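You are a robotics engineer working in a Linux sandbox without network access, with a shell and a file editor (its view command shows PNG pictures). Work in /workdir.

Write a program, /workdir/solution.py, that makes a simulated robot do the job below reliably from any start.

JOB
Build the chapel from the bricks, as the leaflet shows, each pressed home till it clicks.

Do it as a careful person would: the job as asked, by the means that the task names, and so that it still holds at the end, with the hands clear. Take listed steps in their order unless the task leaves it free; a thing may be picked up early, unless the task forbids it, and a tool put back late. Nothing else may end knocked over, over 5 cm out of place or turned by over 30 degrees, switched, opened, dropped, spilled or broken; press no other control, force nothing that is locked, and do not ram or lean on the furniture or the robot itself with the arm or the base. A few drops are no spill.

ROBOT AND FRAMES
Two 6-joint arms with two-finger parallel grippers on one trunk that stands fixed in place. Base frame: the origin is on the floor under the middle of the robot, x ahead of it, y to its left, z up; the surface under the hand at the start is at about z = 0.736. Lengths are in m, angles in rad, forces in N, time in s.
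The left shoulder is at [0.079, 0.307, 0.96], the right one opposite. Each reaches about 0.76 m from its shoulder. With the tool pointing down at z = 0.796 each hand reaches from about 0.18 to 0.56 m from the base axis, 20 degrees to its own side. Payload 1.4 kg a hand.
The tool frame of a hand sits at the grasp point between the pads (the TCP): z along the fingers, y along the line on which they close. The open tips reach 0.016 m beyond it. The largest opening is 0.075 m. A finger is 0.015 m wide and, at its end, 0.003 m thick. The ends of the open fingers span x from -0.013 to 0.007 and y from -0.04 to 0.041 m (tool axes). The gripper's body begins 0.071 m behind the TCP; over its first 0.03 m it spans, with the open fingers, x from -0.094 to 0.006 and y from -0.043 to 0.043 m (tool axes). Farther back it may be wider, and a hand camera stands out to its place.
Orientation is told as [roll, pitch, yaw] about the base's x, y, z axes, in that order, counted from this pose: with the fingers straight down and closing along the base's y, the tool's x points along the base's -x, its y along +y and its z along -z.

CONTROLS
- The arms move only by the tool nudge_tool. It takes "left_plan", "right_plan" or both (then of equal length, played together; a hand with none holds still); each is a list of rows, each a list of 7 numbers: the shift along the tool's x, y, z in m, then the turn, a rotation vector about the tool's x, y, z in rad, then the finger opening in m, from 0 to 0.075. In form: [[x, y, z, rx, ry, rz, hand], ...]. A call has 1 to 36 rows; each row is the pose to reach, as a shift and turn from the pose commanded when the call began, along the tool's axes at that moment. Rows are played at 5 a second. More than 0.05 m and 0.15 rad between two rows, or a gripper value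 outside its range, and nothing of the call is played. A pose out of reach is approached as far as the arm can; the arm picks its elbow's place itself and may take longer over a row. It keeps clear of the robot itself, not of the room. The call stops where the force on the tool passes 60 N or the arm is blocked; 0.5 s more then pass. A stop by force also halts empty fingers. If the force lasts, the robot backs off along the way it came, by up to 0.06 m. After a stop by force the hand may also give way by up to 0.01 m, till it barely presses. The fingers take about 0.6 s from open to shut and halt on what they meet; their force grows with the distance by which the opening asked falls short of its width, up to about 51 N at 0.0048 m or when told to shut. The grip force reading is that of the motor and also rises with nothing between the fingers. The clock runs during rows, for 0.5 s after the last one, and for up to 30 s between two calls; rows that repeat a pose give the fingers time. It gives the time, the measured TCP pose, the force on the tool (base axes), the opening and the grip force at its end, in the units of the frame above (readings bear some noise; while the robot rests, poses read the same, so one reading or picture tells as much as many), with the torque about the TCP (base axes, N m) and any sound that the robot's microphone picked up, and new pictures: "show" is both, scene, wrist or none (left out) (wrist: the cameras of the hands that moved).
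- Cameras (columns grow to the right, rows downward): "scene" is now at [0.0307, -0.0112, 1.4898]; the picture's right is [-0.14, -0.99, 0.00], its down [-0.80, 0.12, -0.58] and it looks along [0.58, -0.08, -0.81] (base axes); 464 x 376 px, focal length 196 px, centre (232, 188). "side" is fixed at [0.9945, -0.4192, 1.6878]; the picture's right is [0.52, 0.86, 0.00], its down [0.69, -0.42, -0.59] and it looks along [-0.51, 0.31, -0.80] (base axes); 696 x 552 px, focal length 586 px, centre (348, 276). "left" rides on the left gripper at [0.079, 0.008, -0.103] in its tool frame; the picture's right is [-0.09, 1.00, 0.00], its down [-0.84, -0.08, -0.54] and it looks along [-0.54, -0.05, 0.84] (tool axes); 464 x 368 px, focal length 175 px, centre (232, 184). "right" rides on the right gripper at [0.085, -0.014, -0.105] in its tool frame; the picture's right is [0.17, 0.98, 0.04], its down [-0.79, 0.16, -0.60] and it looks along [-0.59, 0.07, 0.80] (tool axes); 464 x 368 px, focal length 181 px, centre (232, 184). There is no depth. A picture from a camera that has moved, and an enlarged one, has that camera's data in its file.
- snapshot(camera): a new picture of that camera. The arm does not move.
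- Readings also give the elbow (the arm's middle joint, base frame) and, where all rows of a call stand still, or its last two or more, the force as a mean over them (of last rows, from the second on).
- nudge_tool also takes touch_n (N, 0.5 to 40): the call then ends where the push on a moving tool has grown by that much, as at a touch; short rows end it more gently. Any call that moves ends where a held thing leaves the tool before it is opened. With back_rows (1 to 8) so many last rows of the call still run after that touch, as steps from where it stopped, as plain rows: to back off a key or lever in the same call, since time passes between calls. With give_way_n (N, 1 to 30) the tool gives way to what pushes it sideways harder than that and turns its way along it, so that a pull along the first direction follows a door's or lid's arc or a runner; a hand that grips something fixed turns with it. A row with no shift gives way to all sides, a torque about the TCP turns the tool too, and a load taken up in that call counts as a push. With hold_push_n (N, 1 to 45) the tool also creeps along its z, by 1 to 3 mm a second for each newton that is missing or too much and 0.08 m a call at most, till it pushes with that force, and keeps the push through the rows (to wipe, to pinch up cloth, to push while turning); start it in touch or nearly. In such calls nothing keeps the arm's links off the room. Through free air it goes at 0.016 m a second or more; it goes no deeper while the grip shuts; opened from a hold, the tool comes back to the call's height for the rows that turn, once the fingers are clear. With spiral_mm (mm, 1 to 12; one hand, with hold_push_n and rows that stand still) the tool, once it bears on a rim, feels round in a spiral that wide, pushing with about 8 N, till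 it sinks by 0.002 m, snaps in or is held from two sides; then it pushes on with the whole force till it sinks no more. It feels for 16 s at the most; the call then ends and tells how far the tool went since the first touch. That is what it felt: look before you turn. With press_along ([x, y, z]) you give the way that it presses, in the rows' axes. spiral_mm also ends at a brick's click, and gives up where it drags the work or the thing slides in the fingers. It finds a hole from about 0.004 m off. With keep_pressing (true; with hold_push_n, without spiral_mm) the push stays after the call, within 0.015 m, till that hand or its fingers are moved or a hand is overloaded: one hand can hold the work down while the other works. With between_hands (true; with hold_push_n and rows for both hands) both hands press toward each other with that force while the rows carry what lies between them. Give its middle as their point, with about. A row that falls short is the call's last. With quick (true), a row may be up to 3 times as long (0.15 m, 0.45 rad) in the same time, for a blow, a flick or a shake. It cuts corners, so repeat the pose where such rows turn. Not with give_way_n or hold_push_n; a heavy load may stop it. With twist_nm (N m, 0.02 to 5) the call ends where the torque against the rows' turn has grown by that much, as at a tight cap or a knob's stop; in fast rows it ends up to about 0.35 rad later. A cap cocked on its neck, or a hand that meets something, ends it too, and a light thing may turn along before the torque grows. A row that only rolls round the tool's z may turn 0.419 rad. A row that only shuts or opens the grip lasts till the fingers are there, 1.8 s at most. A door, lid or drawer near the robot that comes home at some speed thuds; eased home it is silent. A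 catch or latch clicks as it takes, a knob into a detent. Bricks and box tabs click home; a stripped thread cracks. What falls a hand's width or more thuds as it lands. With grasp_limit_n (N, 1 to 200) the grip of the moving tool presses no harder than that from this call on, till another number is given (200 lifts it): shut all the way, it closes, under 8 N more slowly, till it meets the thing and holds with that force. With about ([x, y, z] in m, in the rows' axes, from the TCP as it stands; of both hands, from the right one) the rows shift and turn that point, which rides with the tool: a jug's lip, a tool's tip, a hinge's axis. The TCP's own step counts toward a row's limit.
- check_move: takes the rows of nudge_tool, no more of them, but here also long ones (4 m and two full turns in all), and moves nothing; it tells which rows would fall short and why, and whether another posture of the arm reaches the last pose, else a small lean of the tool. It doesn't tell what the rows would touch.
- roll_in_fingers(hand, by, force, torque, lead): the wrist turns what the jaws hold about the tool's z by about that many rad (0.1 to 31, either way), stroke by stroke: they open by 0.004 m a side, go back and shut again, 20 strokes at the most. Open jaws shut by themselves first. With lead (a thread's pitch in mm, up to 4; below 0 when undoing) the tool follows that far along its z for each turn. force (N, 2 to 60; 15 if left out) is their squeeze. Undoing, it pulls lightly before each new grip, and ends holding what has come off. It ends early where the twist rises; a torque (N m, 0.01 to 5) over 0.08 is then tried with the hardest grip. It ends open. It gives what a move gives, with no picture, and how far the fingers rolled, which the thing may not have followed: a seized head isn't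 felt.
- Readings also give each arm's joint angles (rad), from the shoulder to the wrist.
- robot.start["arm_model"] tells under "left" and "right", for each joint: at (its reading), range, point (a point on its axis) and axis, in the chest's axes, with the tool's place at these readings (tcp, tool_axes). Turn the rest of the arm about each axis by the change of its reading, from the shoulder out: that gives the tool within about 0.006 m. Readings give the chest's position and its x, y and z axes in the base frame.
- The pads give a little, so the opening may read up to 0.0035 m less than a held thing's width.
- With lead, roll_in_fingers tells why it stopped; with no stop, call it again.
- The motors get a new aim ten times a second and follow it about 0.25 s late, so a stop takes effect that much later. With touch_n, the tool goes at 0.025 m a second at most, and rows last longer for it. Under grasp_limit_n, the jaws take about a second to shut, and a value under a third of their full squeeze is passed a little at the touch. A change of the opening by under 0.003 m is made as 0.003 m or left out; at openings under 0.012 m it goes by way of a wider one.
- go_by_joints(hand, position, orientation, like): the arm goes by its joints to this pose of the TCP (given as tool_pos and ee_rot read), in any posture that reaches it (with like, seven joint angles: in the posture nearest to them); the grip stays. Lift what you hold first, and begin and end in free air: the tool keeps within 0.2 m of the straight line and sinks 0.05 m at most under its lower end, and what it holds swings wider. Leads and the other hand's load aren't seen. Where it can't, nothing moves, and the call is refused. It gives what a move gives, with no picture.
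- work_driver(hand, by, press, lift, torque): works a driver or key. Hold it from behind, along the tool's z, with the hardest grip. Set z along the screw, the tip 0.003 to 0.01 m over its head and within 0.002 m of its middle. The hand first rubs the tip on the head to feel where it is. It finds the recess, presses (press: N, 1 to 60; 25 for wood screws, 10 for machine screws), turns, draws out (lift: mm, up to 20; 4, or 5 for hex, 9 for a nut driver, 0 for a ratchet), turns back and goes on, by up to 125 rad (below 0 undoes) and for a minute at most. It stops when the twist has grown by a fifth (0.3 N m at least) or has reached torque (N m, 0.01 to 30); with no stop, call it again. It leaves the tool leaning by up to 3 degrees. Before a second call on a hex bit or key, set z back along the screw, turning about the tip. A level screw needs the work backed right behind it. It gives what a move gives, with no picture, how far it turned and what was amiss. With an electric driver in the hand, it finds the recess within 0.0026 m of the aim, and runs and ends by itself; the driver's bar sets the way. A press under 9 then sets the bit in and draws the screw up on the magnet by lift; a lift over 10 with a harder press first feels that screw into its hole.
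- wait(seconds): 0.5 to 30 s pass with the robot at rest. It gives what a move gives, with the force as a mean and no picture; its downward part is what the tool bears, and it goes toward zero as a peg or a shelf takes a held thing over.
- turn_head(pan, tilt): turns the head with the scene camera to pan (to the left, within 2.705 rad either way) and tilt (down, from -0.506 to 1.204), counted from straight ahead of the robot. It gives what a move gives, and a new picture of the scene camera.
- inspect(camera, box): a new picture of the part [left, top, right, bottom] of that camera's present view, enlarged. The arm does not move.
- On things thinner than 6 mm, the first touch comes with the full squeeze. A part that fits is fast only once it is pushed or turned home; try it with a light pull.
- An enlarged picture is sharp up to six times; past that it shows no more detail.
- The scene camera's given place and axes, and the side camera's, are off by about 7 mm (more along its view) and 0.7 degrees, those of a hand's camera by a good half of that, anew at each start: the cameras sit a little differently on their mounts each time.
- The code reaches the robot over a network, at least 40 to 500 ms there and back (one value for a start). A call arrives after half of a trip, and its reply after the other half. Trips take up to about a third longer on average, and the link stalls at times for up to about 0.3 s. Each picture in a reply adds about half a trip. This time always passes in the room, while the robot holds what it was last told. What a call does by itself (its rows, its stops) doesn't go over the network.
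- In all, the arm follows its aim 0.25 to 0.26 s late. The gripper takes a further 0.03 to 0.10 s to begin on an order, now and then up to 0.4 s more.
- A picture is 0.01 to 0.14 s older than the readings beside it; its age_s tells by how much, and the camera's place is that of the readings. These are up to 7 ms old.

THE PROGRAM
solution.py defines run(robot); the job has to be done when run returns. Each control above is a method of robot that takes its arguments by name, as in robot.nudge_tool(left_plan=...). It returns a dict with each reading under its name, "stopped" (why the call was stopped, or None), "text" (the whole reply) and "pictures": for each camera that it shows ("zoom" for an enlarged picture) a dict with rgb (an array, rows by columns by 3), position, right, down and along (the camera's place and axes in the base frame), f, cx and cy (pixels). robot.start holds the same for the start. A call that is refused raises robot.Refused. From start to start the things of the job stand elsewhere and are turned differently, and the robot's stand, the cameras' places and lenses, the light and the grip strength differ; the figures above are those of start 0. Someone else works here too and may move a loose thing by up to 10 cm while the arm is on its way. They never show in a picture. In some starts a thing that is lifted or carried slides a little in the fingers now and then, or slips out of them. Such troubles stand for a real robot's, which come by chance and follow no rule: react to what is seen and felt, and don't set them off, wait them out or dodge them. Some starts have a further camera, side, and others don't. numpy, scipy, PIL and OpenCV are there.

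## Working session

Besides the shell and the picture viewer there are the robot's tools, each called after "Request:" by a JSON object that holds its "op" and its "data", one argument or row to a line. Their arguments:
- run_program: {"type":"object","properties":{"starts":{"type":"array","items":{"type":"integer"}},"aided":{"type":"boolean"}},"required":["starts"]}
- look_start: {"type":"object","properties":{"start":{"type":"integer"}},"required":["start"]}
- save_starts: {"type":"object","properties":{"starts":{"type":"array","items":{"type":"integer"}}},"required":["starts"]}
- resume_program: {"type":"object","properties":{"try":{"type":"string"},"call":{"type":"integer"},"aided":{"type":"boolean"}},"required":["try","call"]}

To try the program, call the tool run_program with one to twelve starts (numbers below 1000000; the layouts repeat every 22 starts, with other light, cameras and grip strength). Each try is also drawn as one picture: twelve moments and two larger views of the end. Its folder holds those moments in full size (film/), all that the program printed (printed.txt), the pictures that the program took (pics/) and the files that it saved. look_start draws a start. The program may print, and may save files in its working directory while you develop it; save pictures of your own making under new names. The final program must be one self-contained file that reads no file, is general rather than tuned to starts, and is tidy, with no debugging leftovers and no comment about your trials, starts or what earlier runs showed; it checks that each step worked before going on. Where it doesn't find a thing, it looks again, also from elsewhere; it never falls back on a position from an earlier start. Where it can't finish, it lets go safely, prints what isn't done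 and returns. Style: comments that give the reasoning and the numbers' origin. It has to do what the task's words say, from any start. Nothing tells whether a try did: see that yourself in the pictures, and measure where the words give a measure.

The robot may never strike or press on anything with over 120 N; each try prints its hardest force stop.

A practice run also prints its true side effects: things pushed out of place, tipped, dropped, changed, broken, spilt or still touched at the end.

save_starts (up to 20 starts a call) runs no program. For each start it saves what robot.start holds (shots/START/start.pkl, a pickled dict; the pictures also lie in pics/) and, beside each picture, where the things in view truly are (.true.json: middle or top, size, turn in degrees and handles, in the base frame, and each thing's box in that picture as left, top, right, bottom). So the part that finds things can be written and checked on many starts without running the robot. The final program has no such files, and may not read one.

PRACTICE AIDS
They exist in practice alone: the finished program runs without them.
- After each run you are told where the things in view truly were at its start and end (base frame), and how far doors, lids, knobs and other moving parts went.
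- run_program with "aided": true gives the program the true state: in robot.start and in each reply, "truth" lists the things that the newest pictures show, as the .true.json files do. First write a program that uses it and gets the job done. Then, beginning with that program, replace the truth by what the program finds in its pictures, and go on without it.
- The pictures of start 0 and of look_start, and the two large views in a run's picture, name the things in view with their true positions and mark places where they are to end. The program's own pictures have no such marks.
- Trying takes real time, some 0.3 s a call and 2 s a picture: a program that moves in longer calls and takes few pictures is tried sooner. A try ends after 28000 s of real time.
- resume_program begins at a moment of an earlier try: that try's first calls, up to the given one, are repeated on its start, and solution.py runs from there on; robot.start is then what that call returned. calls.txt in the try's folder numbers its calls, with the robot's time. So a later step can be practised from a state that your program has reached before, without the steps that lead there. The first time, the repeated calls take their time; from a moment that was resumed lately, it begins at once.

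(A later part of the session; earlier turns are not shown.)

```bash
cd /workdir && cat src/e_room.py
```

```text
# ---------------------------------------------------------------- keeping clear of things

# Plans are made in the head camera's picture of the room, raised or lowered till the table is this high.
# How each arm truly stands to that picture, its height included, it learns from its own camera.
TABLE = 0.74


class Boxes:
    """Obstacles, each given as the pose of its middle and its half sizes."""

    def __init__(self, boxes):
        backs = np.array([inverse(frame)[:3] for frame, _ in boxes])
        self.turns, self.shifts = backs[:, :, :3].transpose(0, 2, 1), backs[:, None, :, 3]
        self.halves = np.array([half for _, half in boxes])[:, None]

    def gap(self, balls):
        """The narrowest gap to any of the balls, which are rows of middle and radius."""
        beyond = np.abs(balls[:, :3] @ self.turns + self.shifts) - self.halves
        return (norm(np.maximum(beyond, 0)) + np.minimum(beyond.max(axis=2), 0) - balls[:, 3]).min()


def box_of(shape, frame, wider=0):
    return frame @ pose(UP * shape.top / 2), (*shape.half + wider, shape.top / 2)


def carried(frame, balls):
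    return np.column_stack([apply(frame, balls[:, :3]), balls[:, 3]])


def underside(shape):
    """Points all over a shape's underside, as balls of no size."""
    x, y = (np.linspace(-half, half, int(half / 0.008) + 2) for half in shape.half)
    return np.array([(u, v, 0, 0) for u in x for v in y])


# The beam that carries the arms, and the arms' feet, as far out as check_move keeps the hand from them.
ROBOT_BODY = Boxes([(pose((0, 0, 0.75)), (0.156, 0.46, 0.105))]
                   + [(pose((SHOULDER[0], side * SHOULDER[1], 0.9)), (0.05, 0.05, 0.1)) for side in (-1, 1)])
# Balls that cover a finger (y counted from its pad) and the gripper's body; in tool axes, in mm.
FINGER_BALLS = np.array([(2, 1.5, 13, 4), (1, 3, 1, 5), (-11, 2, 1, 5), (0, 4, -13, 6), (-18, 3, -13, 6),
                         (-3, 8, -30, 10), (-26, 6, -30, 10), (-8, 13, -52, 14), (-38, 11, -52, 14),
                         (-74, 10, -64, 16)]) / 1000
GRIPPER_BALLS = np.array([(-72, -22, -86, 24), (-72, 22, -86, 24), (-16, -22, -86, 24), (-16, 22, -86, 24),
                          (-44, 0, -115, 36), (-44, 0, -165, 42), (20, 0, -130, 12), (55, 0, -125, 12)]) / 1000


def hand_balls(arm, opening):
    """The fingers, the gripper and its camera, whose housing lies 2 cm behind the lens; in tool axes."""
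    finger = FINGER_BALLS + (0, opening / 2, 0, 0)
    return np.vstack([finger, finger * (1, -1, 1, 1), GRIPPER_BALLS, (*apply(arm.mount, (0, 0, -0.02)), 0.019)])


def clearance(arm, joints, hand, boxes):
    """How clear the arm is, at these joint angles, of the boxes and of the robot's own body."""
    tool, axes = chain(arm.side, joints + arm.error[:6])
    elbow, pitch, wrist = (axes[joint][0] for joint in (2, 3, 4))
    links = [wrist + 0.05 * axes[4][1], wrist - 0.05 * axes[4][1]] + [pitch + (elbow - pitch) * k / 4 for k in range(4)]
    balls = np.vstack([carried(tool, hand), np.column_stack([links, np.full(6, 0.04)])])
    # The robot guards its body by the aims, which lead the readings by a centimetre, not by where the hand truly is.
    own = ROBOT_BODY.gap(carried(chain(arm.side, joints)[0], hand)) - 0.014
    return min(boxes.gap(balls + (*arm.error[6:], 0)), own)


def fits(arm, tool, opening, boxes, margin=0.006, spare=0.004):
    return arm.reaches(tool, spare) and clearance(arm, arm.joints_for(tool), hand_balls(arm, opening), boxes) > margin


def find_route(arm, goal, hand, boxes):
    """Joint angles that lead up, across and down to goal; as low and short as is clear. Or None."""
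    def headroom(tool):
        return (carried(tool, hand)[:, 2] - hand[:, 3]).min() - TABLE

    first, last = arm.joints, arm.joints_for(goal)
    # Under way the hand strays up to a centimetre from its path; at the ends it may be closer to things.
    at_ends = [min(clearance(arm, joints, hand, boxes) - 0.003, 0.012) for joints in (first, last)]
    for height, pull in sorted(product(np.arange(0.02, 0.27, 0.02), (0, 0.07, 0.14)), key=sum):
        corners = [arm.joints_near(shifted(end, UP * max(height - headroom(end), 0)), pull) for end in (arm.tool, goal)]
        legs = ((corners[0], corners[1], 0.016), (first, corners[0], at_ends[0]), (last, corners[1], at_ends[1]))
        if headroom(arm.tool_at(np.mean(corners, axis=0))) > 0.018 and all(
                clearance(arm, a + (b - a) * share, hand, boxes) > margin for a, b, margin in legs
                for share in np.linspace(1, 0, 2 + int(np.abs(b - a).max() / 0.04))):
            return corners + [last]
    return None


# ---------------------------------------------------------------- how to hold things

# hand is the tool's pose in the piece's frame; width is what the fingers shut on, opening what they come with.
# turned, if the piece is to be set down on another face, is its shape and the same grasp as they will be then.
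Grasp = namedtuple('Grasp', 'hand width opening lean turned', defaults=[None])
LOOK_HEIGHT = 0.04     # from this far above a grasp the open fingers clear the loose bricks
HOVER_HEIGHT = 0.034   # a brick held this far above its place clears the studs of its neighbour
PRESS_LIMIT = 52       # a push fit takes up to 38 N and the friction eats up to 15 N; calls stop at 60 N
# Leaning the hand outward lengthens the reach; standing it up keeps its camera off the robot's body.
CARRY_LEANS = (UPRIGHT, *np.radians([25, 0, 33, -12, 40, -25, 45, 50]))
TURN_LEANS = np.radians([-40, 50])   # any further, and the gripper's body or its camera would lie on the table
SWINGS = np.radians([0, 40, -40, 80, -80, 110, -110])


def hand_pose(tip, heading, lean=UPRIGHT, twist=0):
    """The tool's pose with the fingertips at tip, leaning toward heading, the way its camera looks."""
    return (flat(*tip, heading) @ pose(turn=(0, -lean, 0)) @ pose(turn=(0, 0, twist))
            @ pose(turn=FINGERS_DOWN) @ pose(-TIP))


def tip_overhang(lean):
    """How far the fingers' lowest corner lies below TIP, as found by touching the table."""
    return 0.004 * abs(np.sin(lean)) + 0.0007 * np.cos(lean)


def grasps_of(shape, lean=UPRIGHT, crosswise=False):
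    """The ways to hold an upright piece by its long sides; with crosswise, by its ends too."""
    grasps = []
    for quarter in range(4):
        length, width = shape.half[::-1] if quarter % 2 else shape.half
        if width <= length or crosswise:
            # On a brick the fingers stay above the studs beside its place; on a thin piece, just off the ground.
            thin = shape.height == THIN or shape.sloped and quarter % 2
            lowest = 0.0013 if thin else 0.0058 if shape.sloped or lean > UPRIGHT else 0.0075
            middle = (0.003 if shape.sloped and not thin else 0, 0, lowest + tip_overhang(lean))
            reach = -0.002 if lean < 0.7 else min(0.010 - length, 0.0)   # at full stretch, take the near end
            hand = flat(*middle, quarter * np.pi / 2) @ hand_pose((reach, 0, 0), 0, lean)
            grasps.append(Grasp(hand, 2 * width, min(2 * width + 0.02, WIDEST), lean))
    return grasps


def grip_height(shape, lean):
    """How high the fingertips are to be on a piece that may have fallen over."""
    if shape.top < 0.012 or shape.kind.sloped and abs(shape.rest[2, 2]) > 0.5:
        return 0.0013 + tip_overhang(lean)
    return max(shape.top - 0.015, 0.007)


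def fallen_grasps(shape, lean, turning=False):
    """The ways to hold a fallen piece across the axis of a quarter turn toward upright; with turning, to make that turn."""
    grasps = []
    for goal in sorted([shape.kind] + falls(shape.kind, alike=True), key=lambda goal: goal.top):
        then = shape.rest @ inverse(goal.rest)   # the frame of the next way to lie, in that of the present one
        up = then[:3, 2]
        if abs(up[2]) < 0.01 and goal.rest[2, 2] > shape.rest[2, 2] + 0.5:
            tip = UP * grip_height(shape, lean) + up * (grip_height(goal, 0) + up @ then[:3, 3])
            for way in (-np.sign(lean),) if turning else (1, -1):
                hand = hand_pose(tip, np.arctan2(way * up[1], way * up[0]), lean)
                width = np.ptp(shape.corners @ hand[:3, 1])
                grasp = Grasp(hand, width, min(width + 0.026, WIDEST), lean)
                after = grasp._replace(hand=inverse(then) @ hand, lean=lean + way * np.pi / 2)
                grasps.append(grasp._replace(turned=(goal, after)) if turning else grasp)
    return grasps


def chapel_grasps(built, lean):
    """The ways to hold the base plate with so many pieces on it."""
    if built > 1:   # by the topmost piece, as near to the middle as that reaches
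        shape, _, slot = CHAPEL[built - 1]
        inward = np.clip(inverse(slot)[0, 3], 0.01 - shape.half[0], shape.half[0] - 0.01)
        return [grasp._replace(hand=slot @ pose((inward, 0, 0)) @ grasp.hand)
                for grasp in grasps_of(shape, lean) if abs(grasp.hand[1, 1]) > 0.5]
    if lean <= 0:   # the fingers' slanted edges would come down on the studs
        return []
    # The plate is too wide for the hand, so it is pinched by two studs that lie diagonally, clear of the tile.
    across = np.sqrt(2) * PITCH
    # Each fingertip comes down on the plate midway between four studs; leaning shifts its outline back.
    tip = (0.005 * lean - 0.0026, 0, tip_overhang(lean) - 0.001)
    return [Grasp(flat(0, built * PITCH, THIN, heading) @ hand_pose(tip, 0, lean),
                  across + 2 * STUD_RADIUS, 2 * across - 0.0035, lean) for heading in np.pi / 4 * np.arange(1, 8, 2)]


def facing(arm, grasp, spot, swing):
    """The pose of a piece at spot that has the hand which holds it heading outward, but for swing."""
    heading = np.arctan2(*arm.outward(spot)[1::-1]) + swing
    return flat(*spot, heading - np.arctan2(-grasp.hand[0, 1], grasp.hand[1, 1]))


def can_take(arm, frame, grasp, boxes):
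    tool = frame @ grasp.hand
    if any(norm((tool - other)[:3, 3]) < 0.015 and norm(turn_of(inverse(tool) @ other)) < 0.1 for other in arm.failed):
        return False
    return all(fits(arm, shifted(tool, UP * lift), grasp.opening, boxes) for lift in (0, LOOK_HEIGHT))


def can_build(arm, place, grasp):
    """Whether the arm can hover over a place and press on it, with aims that then lie far beneath the tool."""
    tool = place @ grasp.hand
    if not (arm.reaches(tool, 0.01) and arm.reaches(shifted(tool, UP * HOVER_HEIGHT), 0.006)):
        return False
    joints, hand = arm.joints_for(tool), hand_balls(arm, grasp.width + 0.016)
    pressing = joints + arm.pushing(-UP * PRESS_LIMIT, place[:3, 3], joints)
    return all(ROBOT_BODY.gap(carried(chain(arm.side, angles)[0], hand)) > 0.015 for angles in (joints, pressing))


def same_places(step):
    """A step's place on the base plate, in each turn that looks the same."""
    return [step.slot @ flat(0, 0, 0, turn) for turn in np.arange(0, 2 * np.pi - 0.1, step.shape.period)]


# ---------------------------------------------------------------- the table and what to move where

class Piece:
    def __init__(self, shape, colour, frame):
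        self.shape, self.colour, self.frame = shape, colour, frame
        self.name, self.sort = f'{colour} {shape.kind.name}', (shape.kind, colour)
        self.surveyed = True   # the pose is the head's, not a hand's
        self.perched = False   # it lies on something or leans against it
        self.lost = False      # it has turned out not to be there


def named(sightings, stock):
    """Pieces from sightings; stock lists the (shape, colour) that should be there, and each is given out once."""
    misses = np.array([[colour_miss(seen.colour, colour) ** 2 - 30 * seen.quality if seen.shape.kind is shape else 1e6
                        for shape, colour in stock] for seen in sightings]).reshape(-1, len(stock))
    pairs = [(sightings[a], stock[b][1]) for a, b in zip(*linear_sum_assignment(misses)) if misses[a, b] < 60]
    return [Piece(seen.shape, colour, flat(*seen.frame[:2, 3], TABLE, yaw_of(seen.frame))) for seen, colour in pairs]


def strayed_piece(kind, colour, frame):
    """A piece from the pose of a brick that may lie any way up."""
    shape = max([kind] + falls(kind, alike=True), key=lambda shape: shape.rest[2, :3] @ frame[2, :3])
    frame = frame @ inverse(shape.rest)
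    piece = Piece(shape, colour, frame)
    piece.surveyed, piece.perched = False, tilt_of(frame) > 0.08 or frame[2, 3] > TABLE + 0.004
    if not piece.perched:
        piece.frame = levelled(frame)
    return piece


class Room:
    """What is known of the table, and the plans that follow from it."""

    def __init__(self):
        self.arms = []
        self.outline = None    # the table's corners
        self.leaflet = []      # as a box, if one is seen
        self.plate = Piece(BASE, 'green', None)
        self.loose = []
        self.unknown = []      # points where something lies that the head cannot name
        self.built = 0         # how many of the chapel's pieces are home
        self.clicks_due = 0    # how many pieces on their studs have yet to click

    def boxes(self, without=(), site=None, ahead=0):
        """The obstacles; with site and ahead, as they will be so many steps on, with the chapel standing about there."""
        boxes = [box_of(piece.shape, piece.frame) for piece in self.loose if piece not in without]
        if self.plate not in without:
            site = self.plate.frame if site is None else site
            parts = chapel_parts(self.built + ahead)
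            if any(piece and piece.perched for piece in without):
                parts[0] = BASE, pose(-0.012 * UP)
            boxes += [box_of(shape, site @ slot, 0.004 * min(ahead, 4)) for shape, slot in parts]
        # What a piece lies on is set 12 mm low, as the fingertips have to come right down to it.
        return Boxes(boxes + self.leaflet + [(pose((0.5, 0, TABLE - 0.112)), (1, 1, 0.1))])

    def queue(self):
        """For each step still to do, the loose piece that it will use, or None."""
        pieces = []
        for shape, colour, _ in CHAPEL[self.built:]:
            pieces.append(next((p for p in self.loose if p.sort == (shape, colour) and p not in pieces), None))
        return pieces

    def is_in_place(self, piece):
        step = CHAPEL[self.built]
        offsets = [inverse(self.plate.frame @ slot) @ piece.frame for slot in same_places(step)]
        return (piece.shape, piece.colour) == step[:2] and any(
            norm(off[:3, 3]) < 0.0025 and norm(turn_of(off)) < 0.05 for off in offsets)

    def direct(self, frame, step, site, boxes):
        """The ways, as (effort, arm, grasp, slot), to take a piece that lies at frame and press it home."""
        for arm, grasp in product(self.arms, grasps_of(step.shape)):
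            if arm.radius(frame[:3, 3]) < 0.56 and can_take(arm, frame, grasp, boxes):
                for slot in same_places(step):
                    if can_build(arm, site @ slot, grasp):
                        rolls = [abs(arm.joints_for(at @ grasp.hand)[5]) for at in (frame, site @ slot)]
                        yield 0.3 * rolls[0] + rolls[1] + 5 * arm.radius(site[:3, 3]), arm, grasp, slot

    def at_its_turn(self, piece, site):
        """The step that a piece is for, and the obstacles as they will be then."""
        queue = self.queue()
        turn = queue.index(piece)
        return CHAPEL[self.built + turn], self.boxes(queue[:turn + 1], site, turn)

    def is_handy(self, piece, site):
        step, boxes = self.at_its_turn(piece, site)
        return piece.shape is step.shape and not piece.perched and any(self.direct(piece.frame, step, site, boxes))

    def holds(self, piece, frame, boxes):
        """The ways, as (arm, grasp), to take a piece that lies at frame just to carry it; the most upright first."""
        arms = sorted(self.arms, key=lambda arm: arm.radius(frame[:3, 3]))
        for lean, arm in product(CARRY_LEANS, arms):
            grasps = (chapel_grasps(self.built, lean) if piece is self.plate else
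                      grasps_of(piece.shape, lean, True) if piece.shape in RESTS else fallen_grasps(piece.shape, lean))
            grasps.sort(key=lambda grasp: grasp.width)
            for grasp in grasps + [grasp._replace(opening=grasp.width + 0.01) for grasp in grasps]:
                if arm.radius(frame[:3, 3]) < 0.74 and can_take(arm, frame, grasp, boxes):
                    yield arm, grasp

    def free_spots(self, piece, site):
        """Places on the table with room about them, the best for setting this piece down first."""
        spots = np.array(list(product(np.arange(0.24, 0.58, 0.02), np.arange(-0.64, 0.65, 0.02), [TABLE])))
        spots = spots[[cv2.pointPolygonTest(self.outline, (x, y), True) > 0.08 for x, y, _ in spots]]
        room = np.min([norm(spots - other.frame[:3, 3]) - other.shape.radius for other in self.loose if other is not piece]
                      + [norm(spots - point) - 0.025 for point in self.unknown]
                      + [off_plate(frame, spots) - 0.01 for frame in (site, self.plate.frame)], axis=0) - piece.shape.radius
        radius = np.min([arm.radius(spots) for arm in self.arms], axis=0)
        cost = (norm(spots - piece.frame[:3, 3]) + 5 * np.maximum(0.05 - room, 0)
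                + 2 * np.maximum(0.17 - norm(spots - site[:3, 3]), 0) + 2 * np.maximum(np.abs(radius - 0.38) - 0.07, 0))
        return spots[[k for k in np.argsort(cost) if room[k] > 0.022 and 0.24 < radius[k] < 0.51]]

    def righting(self, piece, site):
        """(arm, grasp, pose) that gives a fallen piece a quarter turn, or else carries it to where that can be done. Or None."""
        boxes, spots = self.boxes([piece]), self.free_spots(piece, site)
        turning = [grasp for lean in TURN_LEANS for grasp in fallen_grasps(piece.shape, lean, True)]
        turning.sort(key=lambda grasp: grasp.turned[0].top)   # the lower it stands, the surer

        def landings(arm, grasp):
            frames = (facing(arm, grasp, spot, swing) for spot in spots[arm.radius(spots) < 0.51][:60] for swing in SWINGS)
            return (frame for frame in frames if all(can_take(arm, frame @ off, grasp, boxes) for off in ASTRAY))

        def turns(frame):
            return ((arm, grasp, end) for arm, grasp, end in plans if can_take(arm, frame, grasp, boxes))

        arms = sorted(self.arms, key=lambda arm: arm.radius(piece.frame[:3, 3]))
        plans = [(arm, grasp, end) for grasp, arm in product(turning, arms) for end in islice(landings(arm, grasp.turned[1]), 1)]
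        for plan in turns(piece.frame):
            return plan
        for arm, grasp in islice(self.holds(piece, piece.frame, boxes), 5):
            for frame in landings(arm, grasp):
                if all(any(turns(frame @ off)) for off in ASTRAY):
                    return arm, grasp, frame
        return None

    def detour(self, piece, site):
        """(arm, grasp, pose) that carries a piece to where it is handy for building; None if there is none."""
        if piece.shape not in RESTS:
            return self.righting(piece, site)
        now = self.boxes([piece])
        step, then = self.at_its_turn(piece, site)
        holds = list(islice(self.holds(piece, piece.frame, now), 5))
        builders = [arm for arm in self.arms if any(can_build(arm, site @ slot, grasp) for slot in same_places(step)
                                                    for grasp in grasps_of(step.shape))]
        spots = [spot for spot in self.free_spots(piece, site) if any(arm.radius(spot) < 0.51 for arm in builders)]
        for spot, (arm, grasp), swing in product(spots[:60], holds, SWINGS):
            frame = facing(arm, grasp, spot, swing)
            # The piece will not come down just there, so the spot has to serve a little off as well.
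            if can_take(arm, frame, grasp, now) and all(any(self.direct(frame @ off, step, site, then)) for off in ASTRAY):
                return arm, grasp, frame
        return None

    def strokes(self, piece, arm):
        """Straight shifts over the table that bring a piece nearer or into the open; the best first."""
        others = Boxes([box_of(other.shape, other.frame) for other in self.loose + [self.plate] if other is not piece] + self.leaflet)
        points, inward, ranked = carried(piece.frame, underside(piece.shape)), -arm.outward(piece.frame[:3, 3]), []
        for length, bend in product((0.05, 0.08, 0.12), np.radians(np.arange(-120, 121, 20))):
            stroke = length * flat(0, 0, 0, bend)[:3, :3] @ inward
            gaps = [others.gap(points + (*stroke * share, 0)) for share in np.linspace(0, 1, 11)]
            end = piece.frame[:3, 3] + stroke
            if min(gaps) >= min(gaps[0], 0.012) and gaps[-1] > 0.025 and cv2.pointPolygonTest(self.outline, tuple(end[:2]), True) > 0.06:
                # A narrow brick tips over unless it is drawn lengthwise.
                tipping = abs(stroke @ piece.frame[:3, 1]) * (piece.shape.half[1] < PITCH / 2)
                ranked.append((max(arm.radius(end), 0.6) - min(gaps[-1], 0.05) + 0.2 * length + 0.7 * tipping, stroke))
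        return [stroke for _, stroke in sorted(ranked, key=lambda entry: entry[0])]

    def rake(self, piece):
        """(arm, hand, stroke) that draws a piece along with the shut fingertips on its top; None if there is none.

        Leaning by over 50 degrees, the hand would set its camera on the table. Rolled onto its side it
        can lean further, which adds 5 cm to its reach, but it cannot grasp then.
        """
        boxes, shape = self.boxes([piece]), piece.shape
        top = apply(piece.frame, shape.crown)
        options = [(arm, stroke) for arm in self.arms if arm.radius(top) < 0.79 for stroke in self.strokes(piece, arm)[:4]]
        # Pressed beyond its middle, the piece is less apt to tip toward the robot.
        for beyond, (arm, stroke) in product((0.4 * shape.half.min(), 0, -0.005, -0.01), options):
            outward = arm.outward(top)
            for lean, twist, swing in product(np.radians([40, 50, 55, 60, 65]), np.radians([90, -90, 70, -70]), (0.25, -0.2, 0.7)):
                tool = hand_pose(top + beyond * outward, np.arctan2(outward[1], outward[0]) + swing * np.sign(twist), lean, twist)
                shifts = [0.025 * UP] + [stroke * share for share in np.linspace(0, 1, 6)]
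                if all(fits(arm, shifted(tool, by), 0, boxes, 0.008, spare=0.002) for by in shifts):
                    return arm, inverse(piece.frame) @ tool, stroke
        return None

    def spot_for(self, arm):
        """Any free pose on the table to which the arm can bring the piece that it holds; None if there is none."""
        if arm.piece is self.plate and not self.in_the_way(self.plate.frame, 0.004):
            return self.plate.frame
        boxes = self.boxes([arm.piece])
        for spot, swing in product(self.free_spots(arm.piece, self.plate.frame), SWINGS):
            frame = facing(arm, arm.grasp, spot, swing)
            if can_take(arm, frame, arm.grasp, boxes):
                return frame
        return None

    def in_the_way(self, site, margin=0.016):
        return [piece for piece in self.loose
                if off_plate(site, np.pad(footprint(piece.shape, piece.frame), ((0, 0), (0, 1)))).min() < margin]

    def suits(self, site, which=any):
        """Whether any, or all, of the arms can do each of the remaining steps with the base plate at site."""
        return all(which(any(can_build(arm, site @ slot, grasp) for slot in same_places(step) for grasp in grasps_of(step.shape))
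                         for arm in self.arms) for step in CHAPEL[self.built:][::-1])

    def plate_carry(self, site):
        """(arm, grasp, pose) that carries the base plate to site, once that is cleared. Or None."""
        boxes = self.boxes([self.plate] + self.in_the_way(site))
        ways_round = (site,) if self.built else (site, site @ flat(0, 0, 0, np.pi))
        return next(((arm, grasp, frame) for arm, grasp in self.holds(self.plate, self.plate.frame, boxes)
                     for frame in ways_round if can_take(arm, frame, grasp, boxes)), None)

    def choose_site(self):
        """Where to build: if possible within reach of both arms, so that no piece has to be handed over."""
        here, wanted = self.plate.frame, self.queue()
        # Both arms reach all of a chapel that faces the robot from some 0.31 to 0.39 m ahead.
        best, ranked = flat(0.345, 0, TABLE, -np.pi / 2), [(0, here)]
        for x, y, turn in product(np.arange(-0.015, 0.1, 0.015), np.arange(-0.3, 0.31, 0.02), np.radians(np.arange(-45, 46, 15))):
            site = shifted(best, (x, y, 0)) @ flat(0, 0, 0, turn + np.pi * (self.built > 0 and here[1, 0] > 0))
            blocking = self.in_the_way(site)
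            inside = min(cv2.pointPolygonTest(self.outline, tuple(corner), True) for corner in footprint(BASE, site))
            if inside > 0.02 and all(piece in wanted for piece in blocking):   # spare bricks stay where they are
                ranked.append((1 + len(blocking) + 15 * np.hypot(x, y) + abs(turn), site))
        sites = [site for _, site in sorted(ranked, key=lambda entry: entry[0])]
        drifts = [flat(x, y, 0, 0) for x, y in product((-0.011, 0.011), repeat=2)]   # building drags the plate about
        for which, site in product((all, any), sites[:500]):
            if all(self.suits(drift @ site, which) for drift in drifts) and (site is here or self.plate_carry(site)):
                return site
        return None


# How far from its aim a thing may come to lie when it is set down.
ASTRAY = (flat(0.005, 0.005, 0, 0.06), flat(-0.005, -0.005, 0, -0.06))


def off_plate(site, points):
    """How far points lie outside the base plate's outline, if it were at site."""
    return (np.abs(apply(inverse(site), points)[:, :2]) - BASE.half).max(axis=1)
```

```bash
cd /workdir && cat src/f_hand.py
```

```text
# ---------------------------------------------------------------- taking and setting down

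class Mishap(Exception):
    """Something is not as planned. The builder then looks at the table again and plans anew."""


class Impasse(Mishap):
    """No move is left to try."""


class Hand(Arm):
    """An arm with what it holds, and its moves about the room."""

    def __init__(self, robot, name, room):
        super().__init__(robot, name, room)
        self.piece = self.grasp = None
        self.held = None       # the held piece's pose in the camera's frame
        self.measured = None   # that pose, and how well it fitted, when it was last measured in full
        self.failed = []       # the tool's poses in grasps that have gone wrong lately
        # Out to the side, where the arm hides nothing from the head and is out of the other one's way.
        self.home = hand_pose((0.13, self.side * 0.62, 0.99), self.side * 1.35, 0.3)

    def parts_of(self, piece):
        return chapel_parts(self.room.built) if piece is self.room.plate else [(piece.shape, np.eye(4))]

    def check(self):
        """Raises if the last call ended early or the fingers have lost their piece."""
        if self.piece and self.width < self.grasp.width - 0.007:
            piece, self.piece = self.piece, None
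            piece.lost = True
            raise Mishap(f'the {piece.name} slipped out of the {self.name} hand')
        if self.aim is None:
            raise Mishap(f'the {self.name} arm stopped short: {self.reply["stopped"]}')

    def travel(self, goal, opening=None):
        hand = hand_balls(self, max(self.width, opening or 0))
        if self.piece:
            points = np.vstack([underside(self.piece.shape), np.pad(self.piece.shape.corners, ((0, 0), (0, 1)))])
            hand = np.vstack([hand, carried(self.mount @ self.held, points)])
        route = find_route(self, goal, hand, self.room.boxes([self.piece]))
        if route is None:
            raise Mishap(f'the {self.name} arm finds no clear way')
        self.follow(route, opening)
        self.check()

    def is_parked(self):
        return norm(self.tool[:3, 3] - self.home[:3, 3]) < 0.07

    def park(self):
        if not self.is_parked():
            self.travel(self.home)

    def rise(self, by=LOOK_HEIGHT):
        self.glide(shifted(self.tool, UP * by))

    def get_bearings(self):
        """Learns the arm's errors from two looks at the base plate, with the hand well above the table."""
        plate, parts = self.room.plate.frame, chapel_parts(self.room.built)
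        outward = self.outward(plate[:3, 3])
        for swing in (0, -0.5 * self.side):
            heading = np.arctan2(outward[1], outward[0]) + swing
            tools = (hand_pose(plate[:3, 3] + UP * 0.13 - outward * back, heading, lean)
                     for back in (0.06, 0.03, 0, 0.1, 0.14, 0.18, 0.22, 0.26, 0.3, 0.34) for lean in (UPRIGHT, 0))
            tool = next((tool for tool in tools if self.radius(tool[:3, 3]) < 0.46 and fits(self, tool, WIDEST, self.room.boxes(), 0.02)), None)
            if tool is None:
                continue
            self.travel(tool, WIDEST)
            self.wait()
            if not self.knows_fingers:
                self.knows_fingers = self.find_own_fingers()
            view = self.look(plate[:3, 3], 0.09 + 0.12 * norm(plate[:3, 3] - self.camera[:3, 3]))
            seen, quality = locate_widely(view, parts, inverse(self.camera) @ plate, self.blinds())
            log('bearings', self.name, self.knows_fingers, quality, six(inverse(plate) @ self.camera @ seen)); shot(view, 'cal', (parts, seen, self.blinds()))  #D
            if quality > 0.7:
                self.learn(seen, plate, (0.004, 0.004, 0.002, 0.006, 0.006, 0.01))
        if not (self.sightings and self.knows_fingers):
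            raise Mishap(f'the {self.name} camera does not make out the base plate and the fingers')

    def scenery(self):
        """All that is known to be about, as (solid, pose in the camera's frame, colour)."""
        room, back = self.room, inverse(self.camera)
        parts = [(piece.shape, back @ piece.frame, piece.colour) for piece in room.loose + [room.plate] if piece is not self.piece]
        if self.piece is not room.plate:
            parts += [(shape, back @ room.plate.frame @ slot, colour) for shape, colour, slot in CHAPEL[:room.built]]
        return parts + [(finger, frame, None) for finger, frame, _ in self.blinds()]

    def search(self, point, swing, sorts):
        """Looks at a point, heading outward but for swing, for a piece of one of these sorts. None if it sees none."""
        heading, boxes = np.arctan2(*self.outward(point)[1::-1]) + swing, self.room.boxes()
        tools = (hand_pose(apply(flat(*point, heading), (-back, 0, up)), heading, lean)
                 for back in (0, 0.04, 0.08, 0.12, 0.16) for up in (0.08, 0.12, 0.16) for lean in (0, UPRIGHT))
        tool = next((tool for tool in tools if fits(self, tool, WIDEST, boxes, 0.025)), None)
        if tool is None:
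            return None
        self.travel(tool, WIDEST)
        view = self.look(point, 0.12)
        keep(dict(view=dict(view.__dict__), camera=self.camera, sorts=[(k.name, c) for k, c in sorts], known=[(getattr(s, 'name', 1 if s is FINGERS[1] else -1), f, c) for s, f, c in self.scenery()]), 'seek')  #D
        for kind, colour in sorts:
            seen = find_strayed(view, self.camera, TABLE, kind, colour, self.scenery())
            log('  search', self.name, swing, colour, kind.name, seen and (seen.quality, seen.worth, six(inverse(self.room.plate.frame) @ seen.frame)))  #D
            if seen:
                return strayed_piece(kind, colour, seen.frame)
        return None

    def sight(self, piece, radius, learn=False):
        """Finds a piece within radius of where it is thought to be."""
        view = self.look(apply(piece.frame, piece.shape.middle), piece.shape.radius + radius + 0.012)
        parts, guess, tipping = self.parts_of(piece), inverse(self.camera) @ piece.frame, 0.06 if piece.perched else 0.02
        eye, spread = inverse(guess)[:3, 3], (0.008, 0.008, 0.004, tipping, tipping, 0.1)
        if radius > 0.008:
            seen, quality = (locate_on_studs if piece is self.room.plate else locate)(
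                view, parts, guess, radius, spread, blinds=self.blinds(), turns=(-0.1, 0, 0.1), lifts=(-0.006, 0, 0.006))
        elif eye[2] > 0.5 * norm(eye):
            seen, quality = locate(view, parts, guess, radius, spread, blinds=self.blinds(), keep=2)
        else:   # seen flatter than 30 degrees, a piece shows too little of its top to tell its distance
            seen, quality = track(view, parts, guess, radius, self.blinds())
        log('  sight', piece.name, quality, six(inverse(piece.frame) @ self.camera @ seen)); shot(view, 'sight', (parts, seen, self.blinds()))  #D
        if quality < (0.68 if radius > 0.008 else 0.5) or tilt_of(inverse(guess) @ seen) > 0.15:
            piece.lost = True
            raise Mishap(f'the {piece.name} is not where it was seen')
        if learn and piece.surveyed:
            self.learn(seen, piece.frame, (0.004, 0.004, 0.002, 0.015, 0.015, 0.04))
        piece.frame, piece.surveyed = self.camera @ seen if piece.perched else levelled(self.camera @ seen), False

    def look_at_held(self):
        return self.look(apply(self.camera @ self.held, self.piece.shape.middle), self.piece.shape.radius + 0.015)

    def measure_held(self, view):
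        """Measures how the piece sits in the fingers. It can only slide in the pads' plane and turn in it."""
        pads, blinds = inverse(self.mount) @ pose(TIP / 2), self.blinds()
        own = inverse(pads) @ self.held
        parts = [(shape, own @ frame) for shape, frame in self.parts_of(self.piece)]

        def support(fit):
            return view.support(seen_edges(parts, fit[0], 0.0012, blinds), fit[0])

        best = locate(view, parts, pads, 0.003, (0.002, 0.002, 0.002, 0.003, 0.006, 0.003), blinds=blinds, keep=1)
        if best[1] < 0.8:
            turns = (-0.06, 0, 0.06) if self.piece is self.room.plate else (0,)   # round studs can roll between the pads
            slid = max((locate(view, parts, pads @ pose(turn=(0, tip, 0)), 0.008, (0.005, 0.002, 0.005, 0.003, 0.1, 0.003),
                               turns, blinds=blinds) for tip in np.linspace(-0.36, 0.36, 7)), key=support)
            if slid[1] > best[1] + 0.05 and support(slid) > support(best):
                best = slid
        log('  held', best[1], six(inverse(pads) @ best[0])); shot(view, 'held', (parts, best[0], blinds))  #D
        if best[1] < 0.55:
            raise Mishap(f'the {self.piece.name} is not seen in the fingers')
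        self.held = best[0] @ own
        self.measured = self.held, best[1]

    def has_slid(self, view, blinds=()):
        """Follows the piece's outline, which is steadier than measuring anew, and tells if that is not enough."""
        self.held, quality = track(view, self.parts_of(self.piece), self.held, 0.0016, self.blinds() + list(blinds))
        self.qh = quality  #D
        return norm((self.held - self.measured[0])[:3, 3]) > 0.0007 or quality < 0.75 * self.measured[1]

    def see_held(self):
        view = self.look_at_held()
        if self.has_slid(view):
            log('  SLID', self.qh, self.measured[1], six(inverse(self.measured[0]) @ self.held))  #D
            self.held = self.measured[0]
            self.measure_held(view)

    def settle_on(self, piece, hand, lengthwise, sideways):
        """Comes to the pose hand, given in the piece's frame, to within these bounds.

        It tries 7 mm higher up, which is clear of any studs, and only then goes on down.
        """
        trim = UP * 0.007
        for attempt in range(10):
            self.ease_onto(shifted(piece.frame @ hand, trim))
            self.check()
            self.sight(piece, 0.006)
            miss = apply(self.tool, TIP) - apply(piece.frame @ hand, TIP)
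            trim = trim - (miss - UP * 0.007) * max(0.6 / (attempt + 1), 0.3)
            across = miss @ self.tool[:3, 1]
            along = norm((miss - across * self.tool[:3, 1])[:2])
            log('  miss', along * 1000, across * 1000, miss[2] * 1000)  #D
            if along < lengthwise and abs(across) < sideways and miss[2] > 0:
                self.sink(miss[2])
                return self.check()
        raise Mishap(f'the {self.name} hand does not settle on the {piece.name}')

    def take(self, piece, grasp):
        """Picks a piece up. False if a close look shows that it has to be held some other way."""
        log('take', self.name, piece.name, piece.frame[:2, 3] * 1000, 'lean', np.degrees(grasp.lean), 't', self.reply['t'])  #D
        lengthwise = (0.0015 if piece.shape in (BASE, TILE) else 0.002 if piece.shape not in RESTS else
                      0.003 if grasp.lean == UPRIGHT else 0.005)
        try:
            self.travel(shifted(piece.frame @ grasp.hand, UP * LOOK_HEIGHT), grasp.opening)
            self.sight(piece, 0.02, learn=True)
            if not can_take(self, piece.frame, grasp, self.room.boxes([piece])):
                return False
            self.settle_on(piece, grasp.hand, lengthwise, 0.2 * (grasp.opening - grasp.width) + 0.0005)
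        except Mishap:
            self.failed.append(piece.frame @ grasp.hand)
            raise
        off = inverse(self.tool) @ piece.frame @ grasp.hand
        self.grip(0)
        self.piece, self.grasp = piece, grasp
        # Shutting squares the piece up between the pads.
        self.held = inverse(self.mount) @ pose(off[:3, 3] * (1, 0, 1), turn_of(off) * (0, 1, 0)) @ inverse(grasp.hand)
        self.measured = self.held, 1
        log('  width', self.width * 1000, six(off))  #D
        self.check()
        self.rise()
        self.check()
        self.measure_held(self.look_at_held())
        if grasp.turned:
            piece.shape, self.grasp = grasp.turned
            self.held = self.held @ grasp.hand @ inverse(self.grasp.hand)
            self.measured = self.held, self.measured[1]
        return True

    def rake(self, piece, hand, stroke):
        """Draws a piece over the table with the shut fingertips on its top; the pads grip better than the table."""
        log('rake', self.name, piece.name, piece.frame[:2, 3] * 1000, stroke * 1000, 't', self.reply['t'])  #D
        self.travel(shifted(piece.frame @ hand, UP * 0.025), 0)
        self.sight(piece, 0.02, learn=True)
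        tool, path = self.tool_at(self.joints_near(piece.frame @ hand)), []
        for share in np.linspace(0, 1, 5):
            joints = self.joints_near(shifted(tool, stroke * share))
            # 2.5 N is more than the joints' friction can take away at full stretch.
            path.append(joints + self.pushing(-2.5 * UP, apply(tool, TIP) + stroke * share, joints))
        self.follow([self.joints_near(shifted(tool, UP * 0.012)), self.joints_for(tool)] + path[:1], pace=0.03)
        shot(self.look(apply(self.tool, TIP), .05), 'rake'); log('  touch', apply(inverse(piece.frame) @ self.tool, TIP) * 1000, apply(hand, TIP) * 1000)  #D
        self.follow(path, pace=0.05)
        shot(self.look(apply(self.tool, TIP), .05), 'rake')  #D
        piece.frame = shifted(piece.frame, (self.tool[:3, 3] - tool[:3, 3]) * (1, 1, 0))
        self.rise(0.03)
        self.check()
        self.sight(piece, 0.02)

    def bear_down(self, point, forces):
        """Presses straight down at a point with these forces, one a row. The big joints' friction is added."""
        leads = [self.pushing(-force * UP, point, self.joints) for force in forces]
        self.play([self.joints + lead + self.lag(np.sign(lead)) * (0, 1, 1, 0, 0, 0) for lead in leads])

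    def ease_off(self, point, force):
        self.bear_down(point, np.multiply((0.6, 0.3, 0.05, 0), force) if self.aim is not None else (0,))

    def press_on_top(self, piece, grasp):
        """Presses on a built piece with the shut fingertips, till no click is due. They pass on no twist."""
        point = piece.shape.crown
        hand = shifted(grasp.hand, point - apply(grasp.hand, TIP))
        self.travel(shifted(piece.frame @ hand, UP * 0.025))
        self.grip(0)
        self.sight(piece, 0.008)
        self.settle_on(piece, hand, 0.002, 0.0015)
        for force in (8, 20, 32, 43, PRESS_LIMIT):
            self.bear_down(apply(piece.frame, point), (force - 7, force - 3, force, force))
            log('  top', force, self.reply[self.name + '_wrist_force'], self.room.clicks_due, apply(inverse(piece.frame) @ self.tool, TIP) * 1000); shot(self.look(apply(self.tool, TIP), .05), 'top')  #D
            if not self.room.clicks_due or self.aim is None:
                break
        self.ease_off(apply(piece.frame, point), force)
        self.rise()

    def bringing(self, frame):
        """The tool's pose that brings the held piece to frame."""
        return frame @ inverse(self.mount @ self.held)

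    def release(self, opening):
        self.piece = None
        self.play([self.joints] * 3, opening)
        self.rise()
        self.check()

    def clutter(self, frame):
        """The length of sharp edges, but for those of known things, where the held piece is to come down."""
        shape, back = self.piece.shape, inverse(self.camera)
        view = self.look(frame[:3, 3], shape.radius + 0.02)
        scale = view.f / apply(back, frame[:3, 3])[2]
        spot = grown(silhouettes(view, [(shape, back @ frame)]), round(0.004 * scale))
        hidden = silhouettes(view, self.scenery() + [(part, self.held @ slot) for part, slot in self.parts_of(self.piece)])
        fine, coarse = (np.hypot(*view.slopes(blur)).max(axis=2) for blur in (0.8, 2.5))
        steep = (fine > 0.25) & (fine > 0.7 * coarse)   # a shadow's soft edge reads higher the more it is blurred
        shot(view, 'spot', ([(shape, np.eye(4))], back @ frame, []))  #D
        return (steep & spot & ~grown(hidden, round(0.006 * scale))).sum() / 3 / scale   # such an edge is 3 pixels wide

    def let_down(self):
        """Sets the held piece on a free spot without looking."""
        frame = self.room.spot_for(self)
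        if frame is not None:
            self.travel(self.bringing(shifted(frame, UP * LOOK_HEIGHT)))
            self.glide(self.bringing(frame))
            self.release(self.grasp.opening)

    def set_down(self, frame, just_surveyed=False):
        piece = self.piece
        log('set down', piece.name, frame[:2, 3] * 1000)  #D
        self.travel(self.bringing(shifted(frame, UP * LOOK_HEIGHT)))
        with suppress(Mishap):   # a piece that sits oddly in the fingers has to be put down all the same
            self.see_held()
        if not just_surveyed and self.clutter(frame) > 0.03:
            raise Mishap(f'something lies where the {piece.name} was to be set down')
        # Aiming 4 mm low makes sure that the piece stands before it is let go; the soft arm then presses with some 2 N.
        self.glide(self.bringing(shifted(frame, -UP * 0.004)))
        self.check()
        piece.frame, piece.perched = levelled(self.camera @ self.held), False
        self.release(self.grasp.opening)
        self.sight(piece, 0.01)
```

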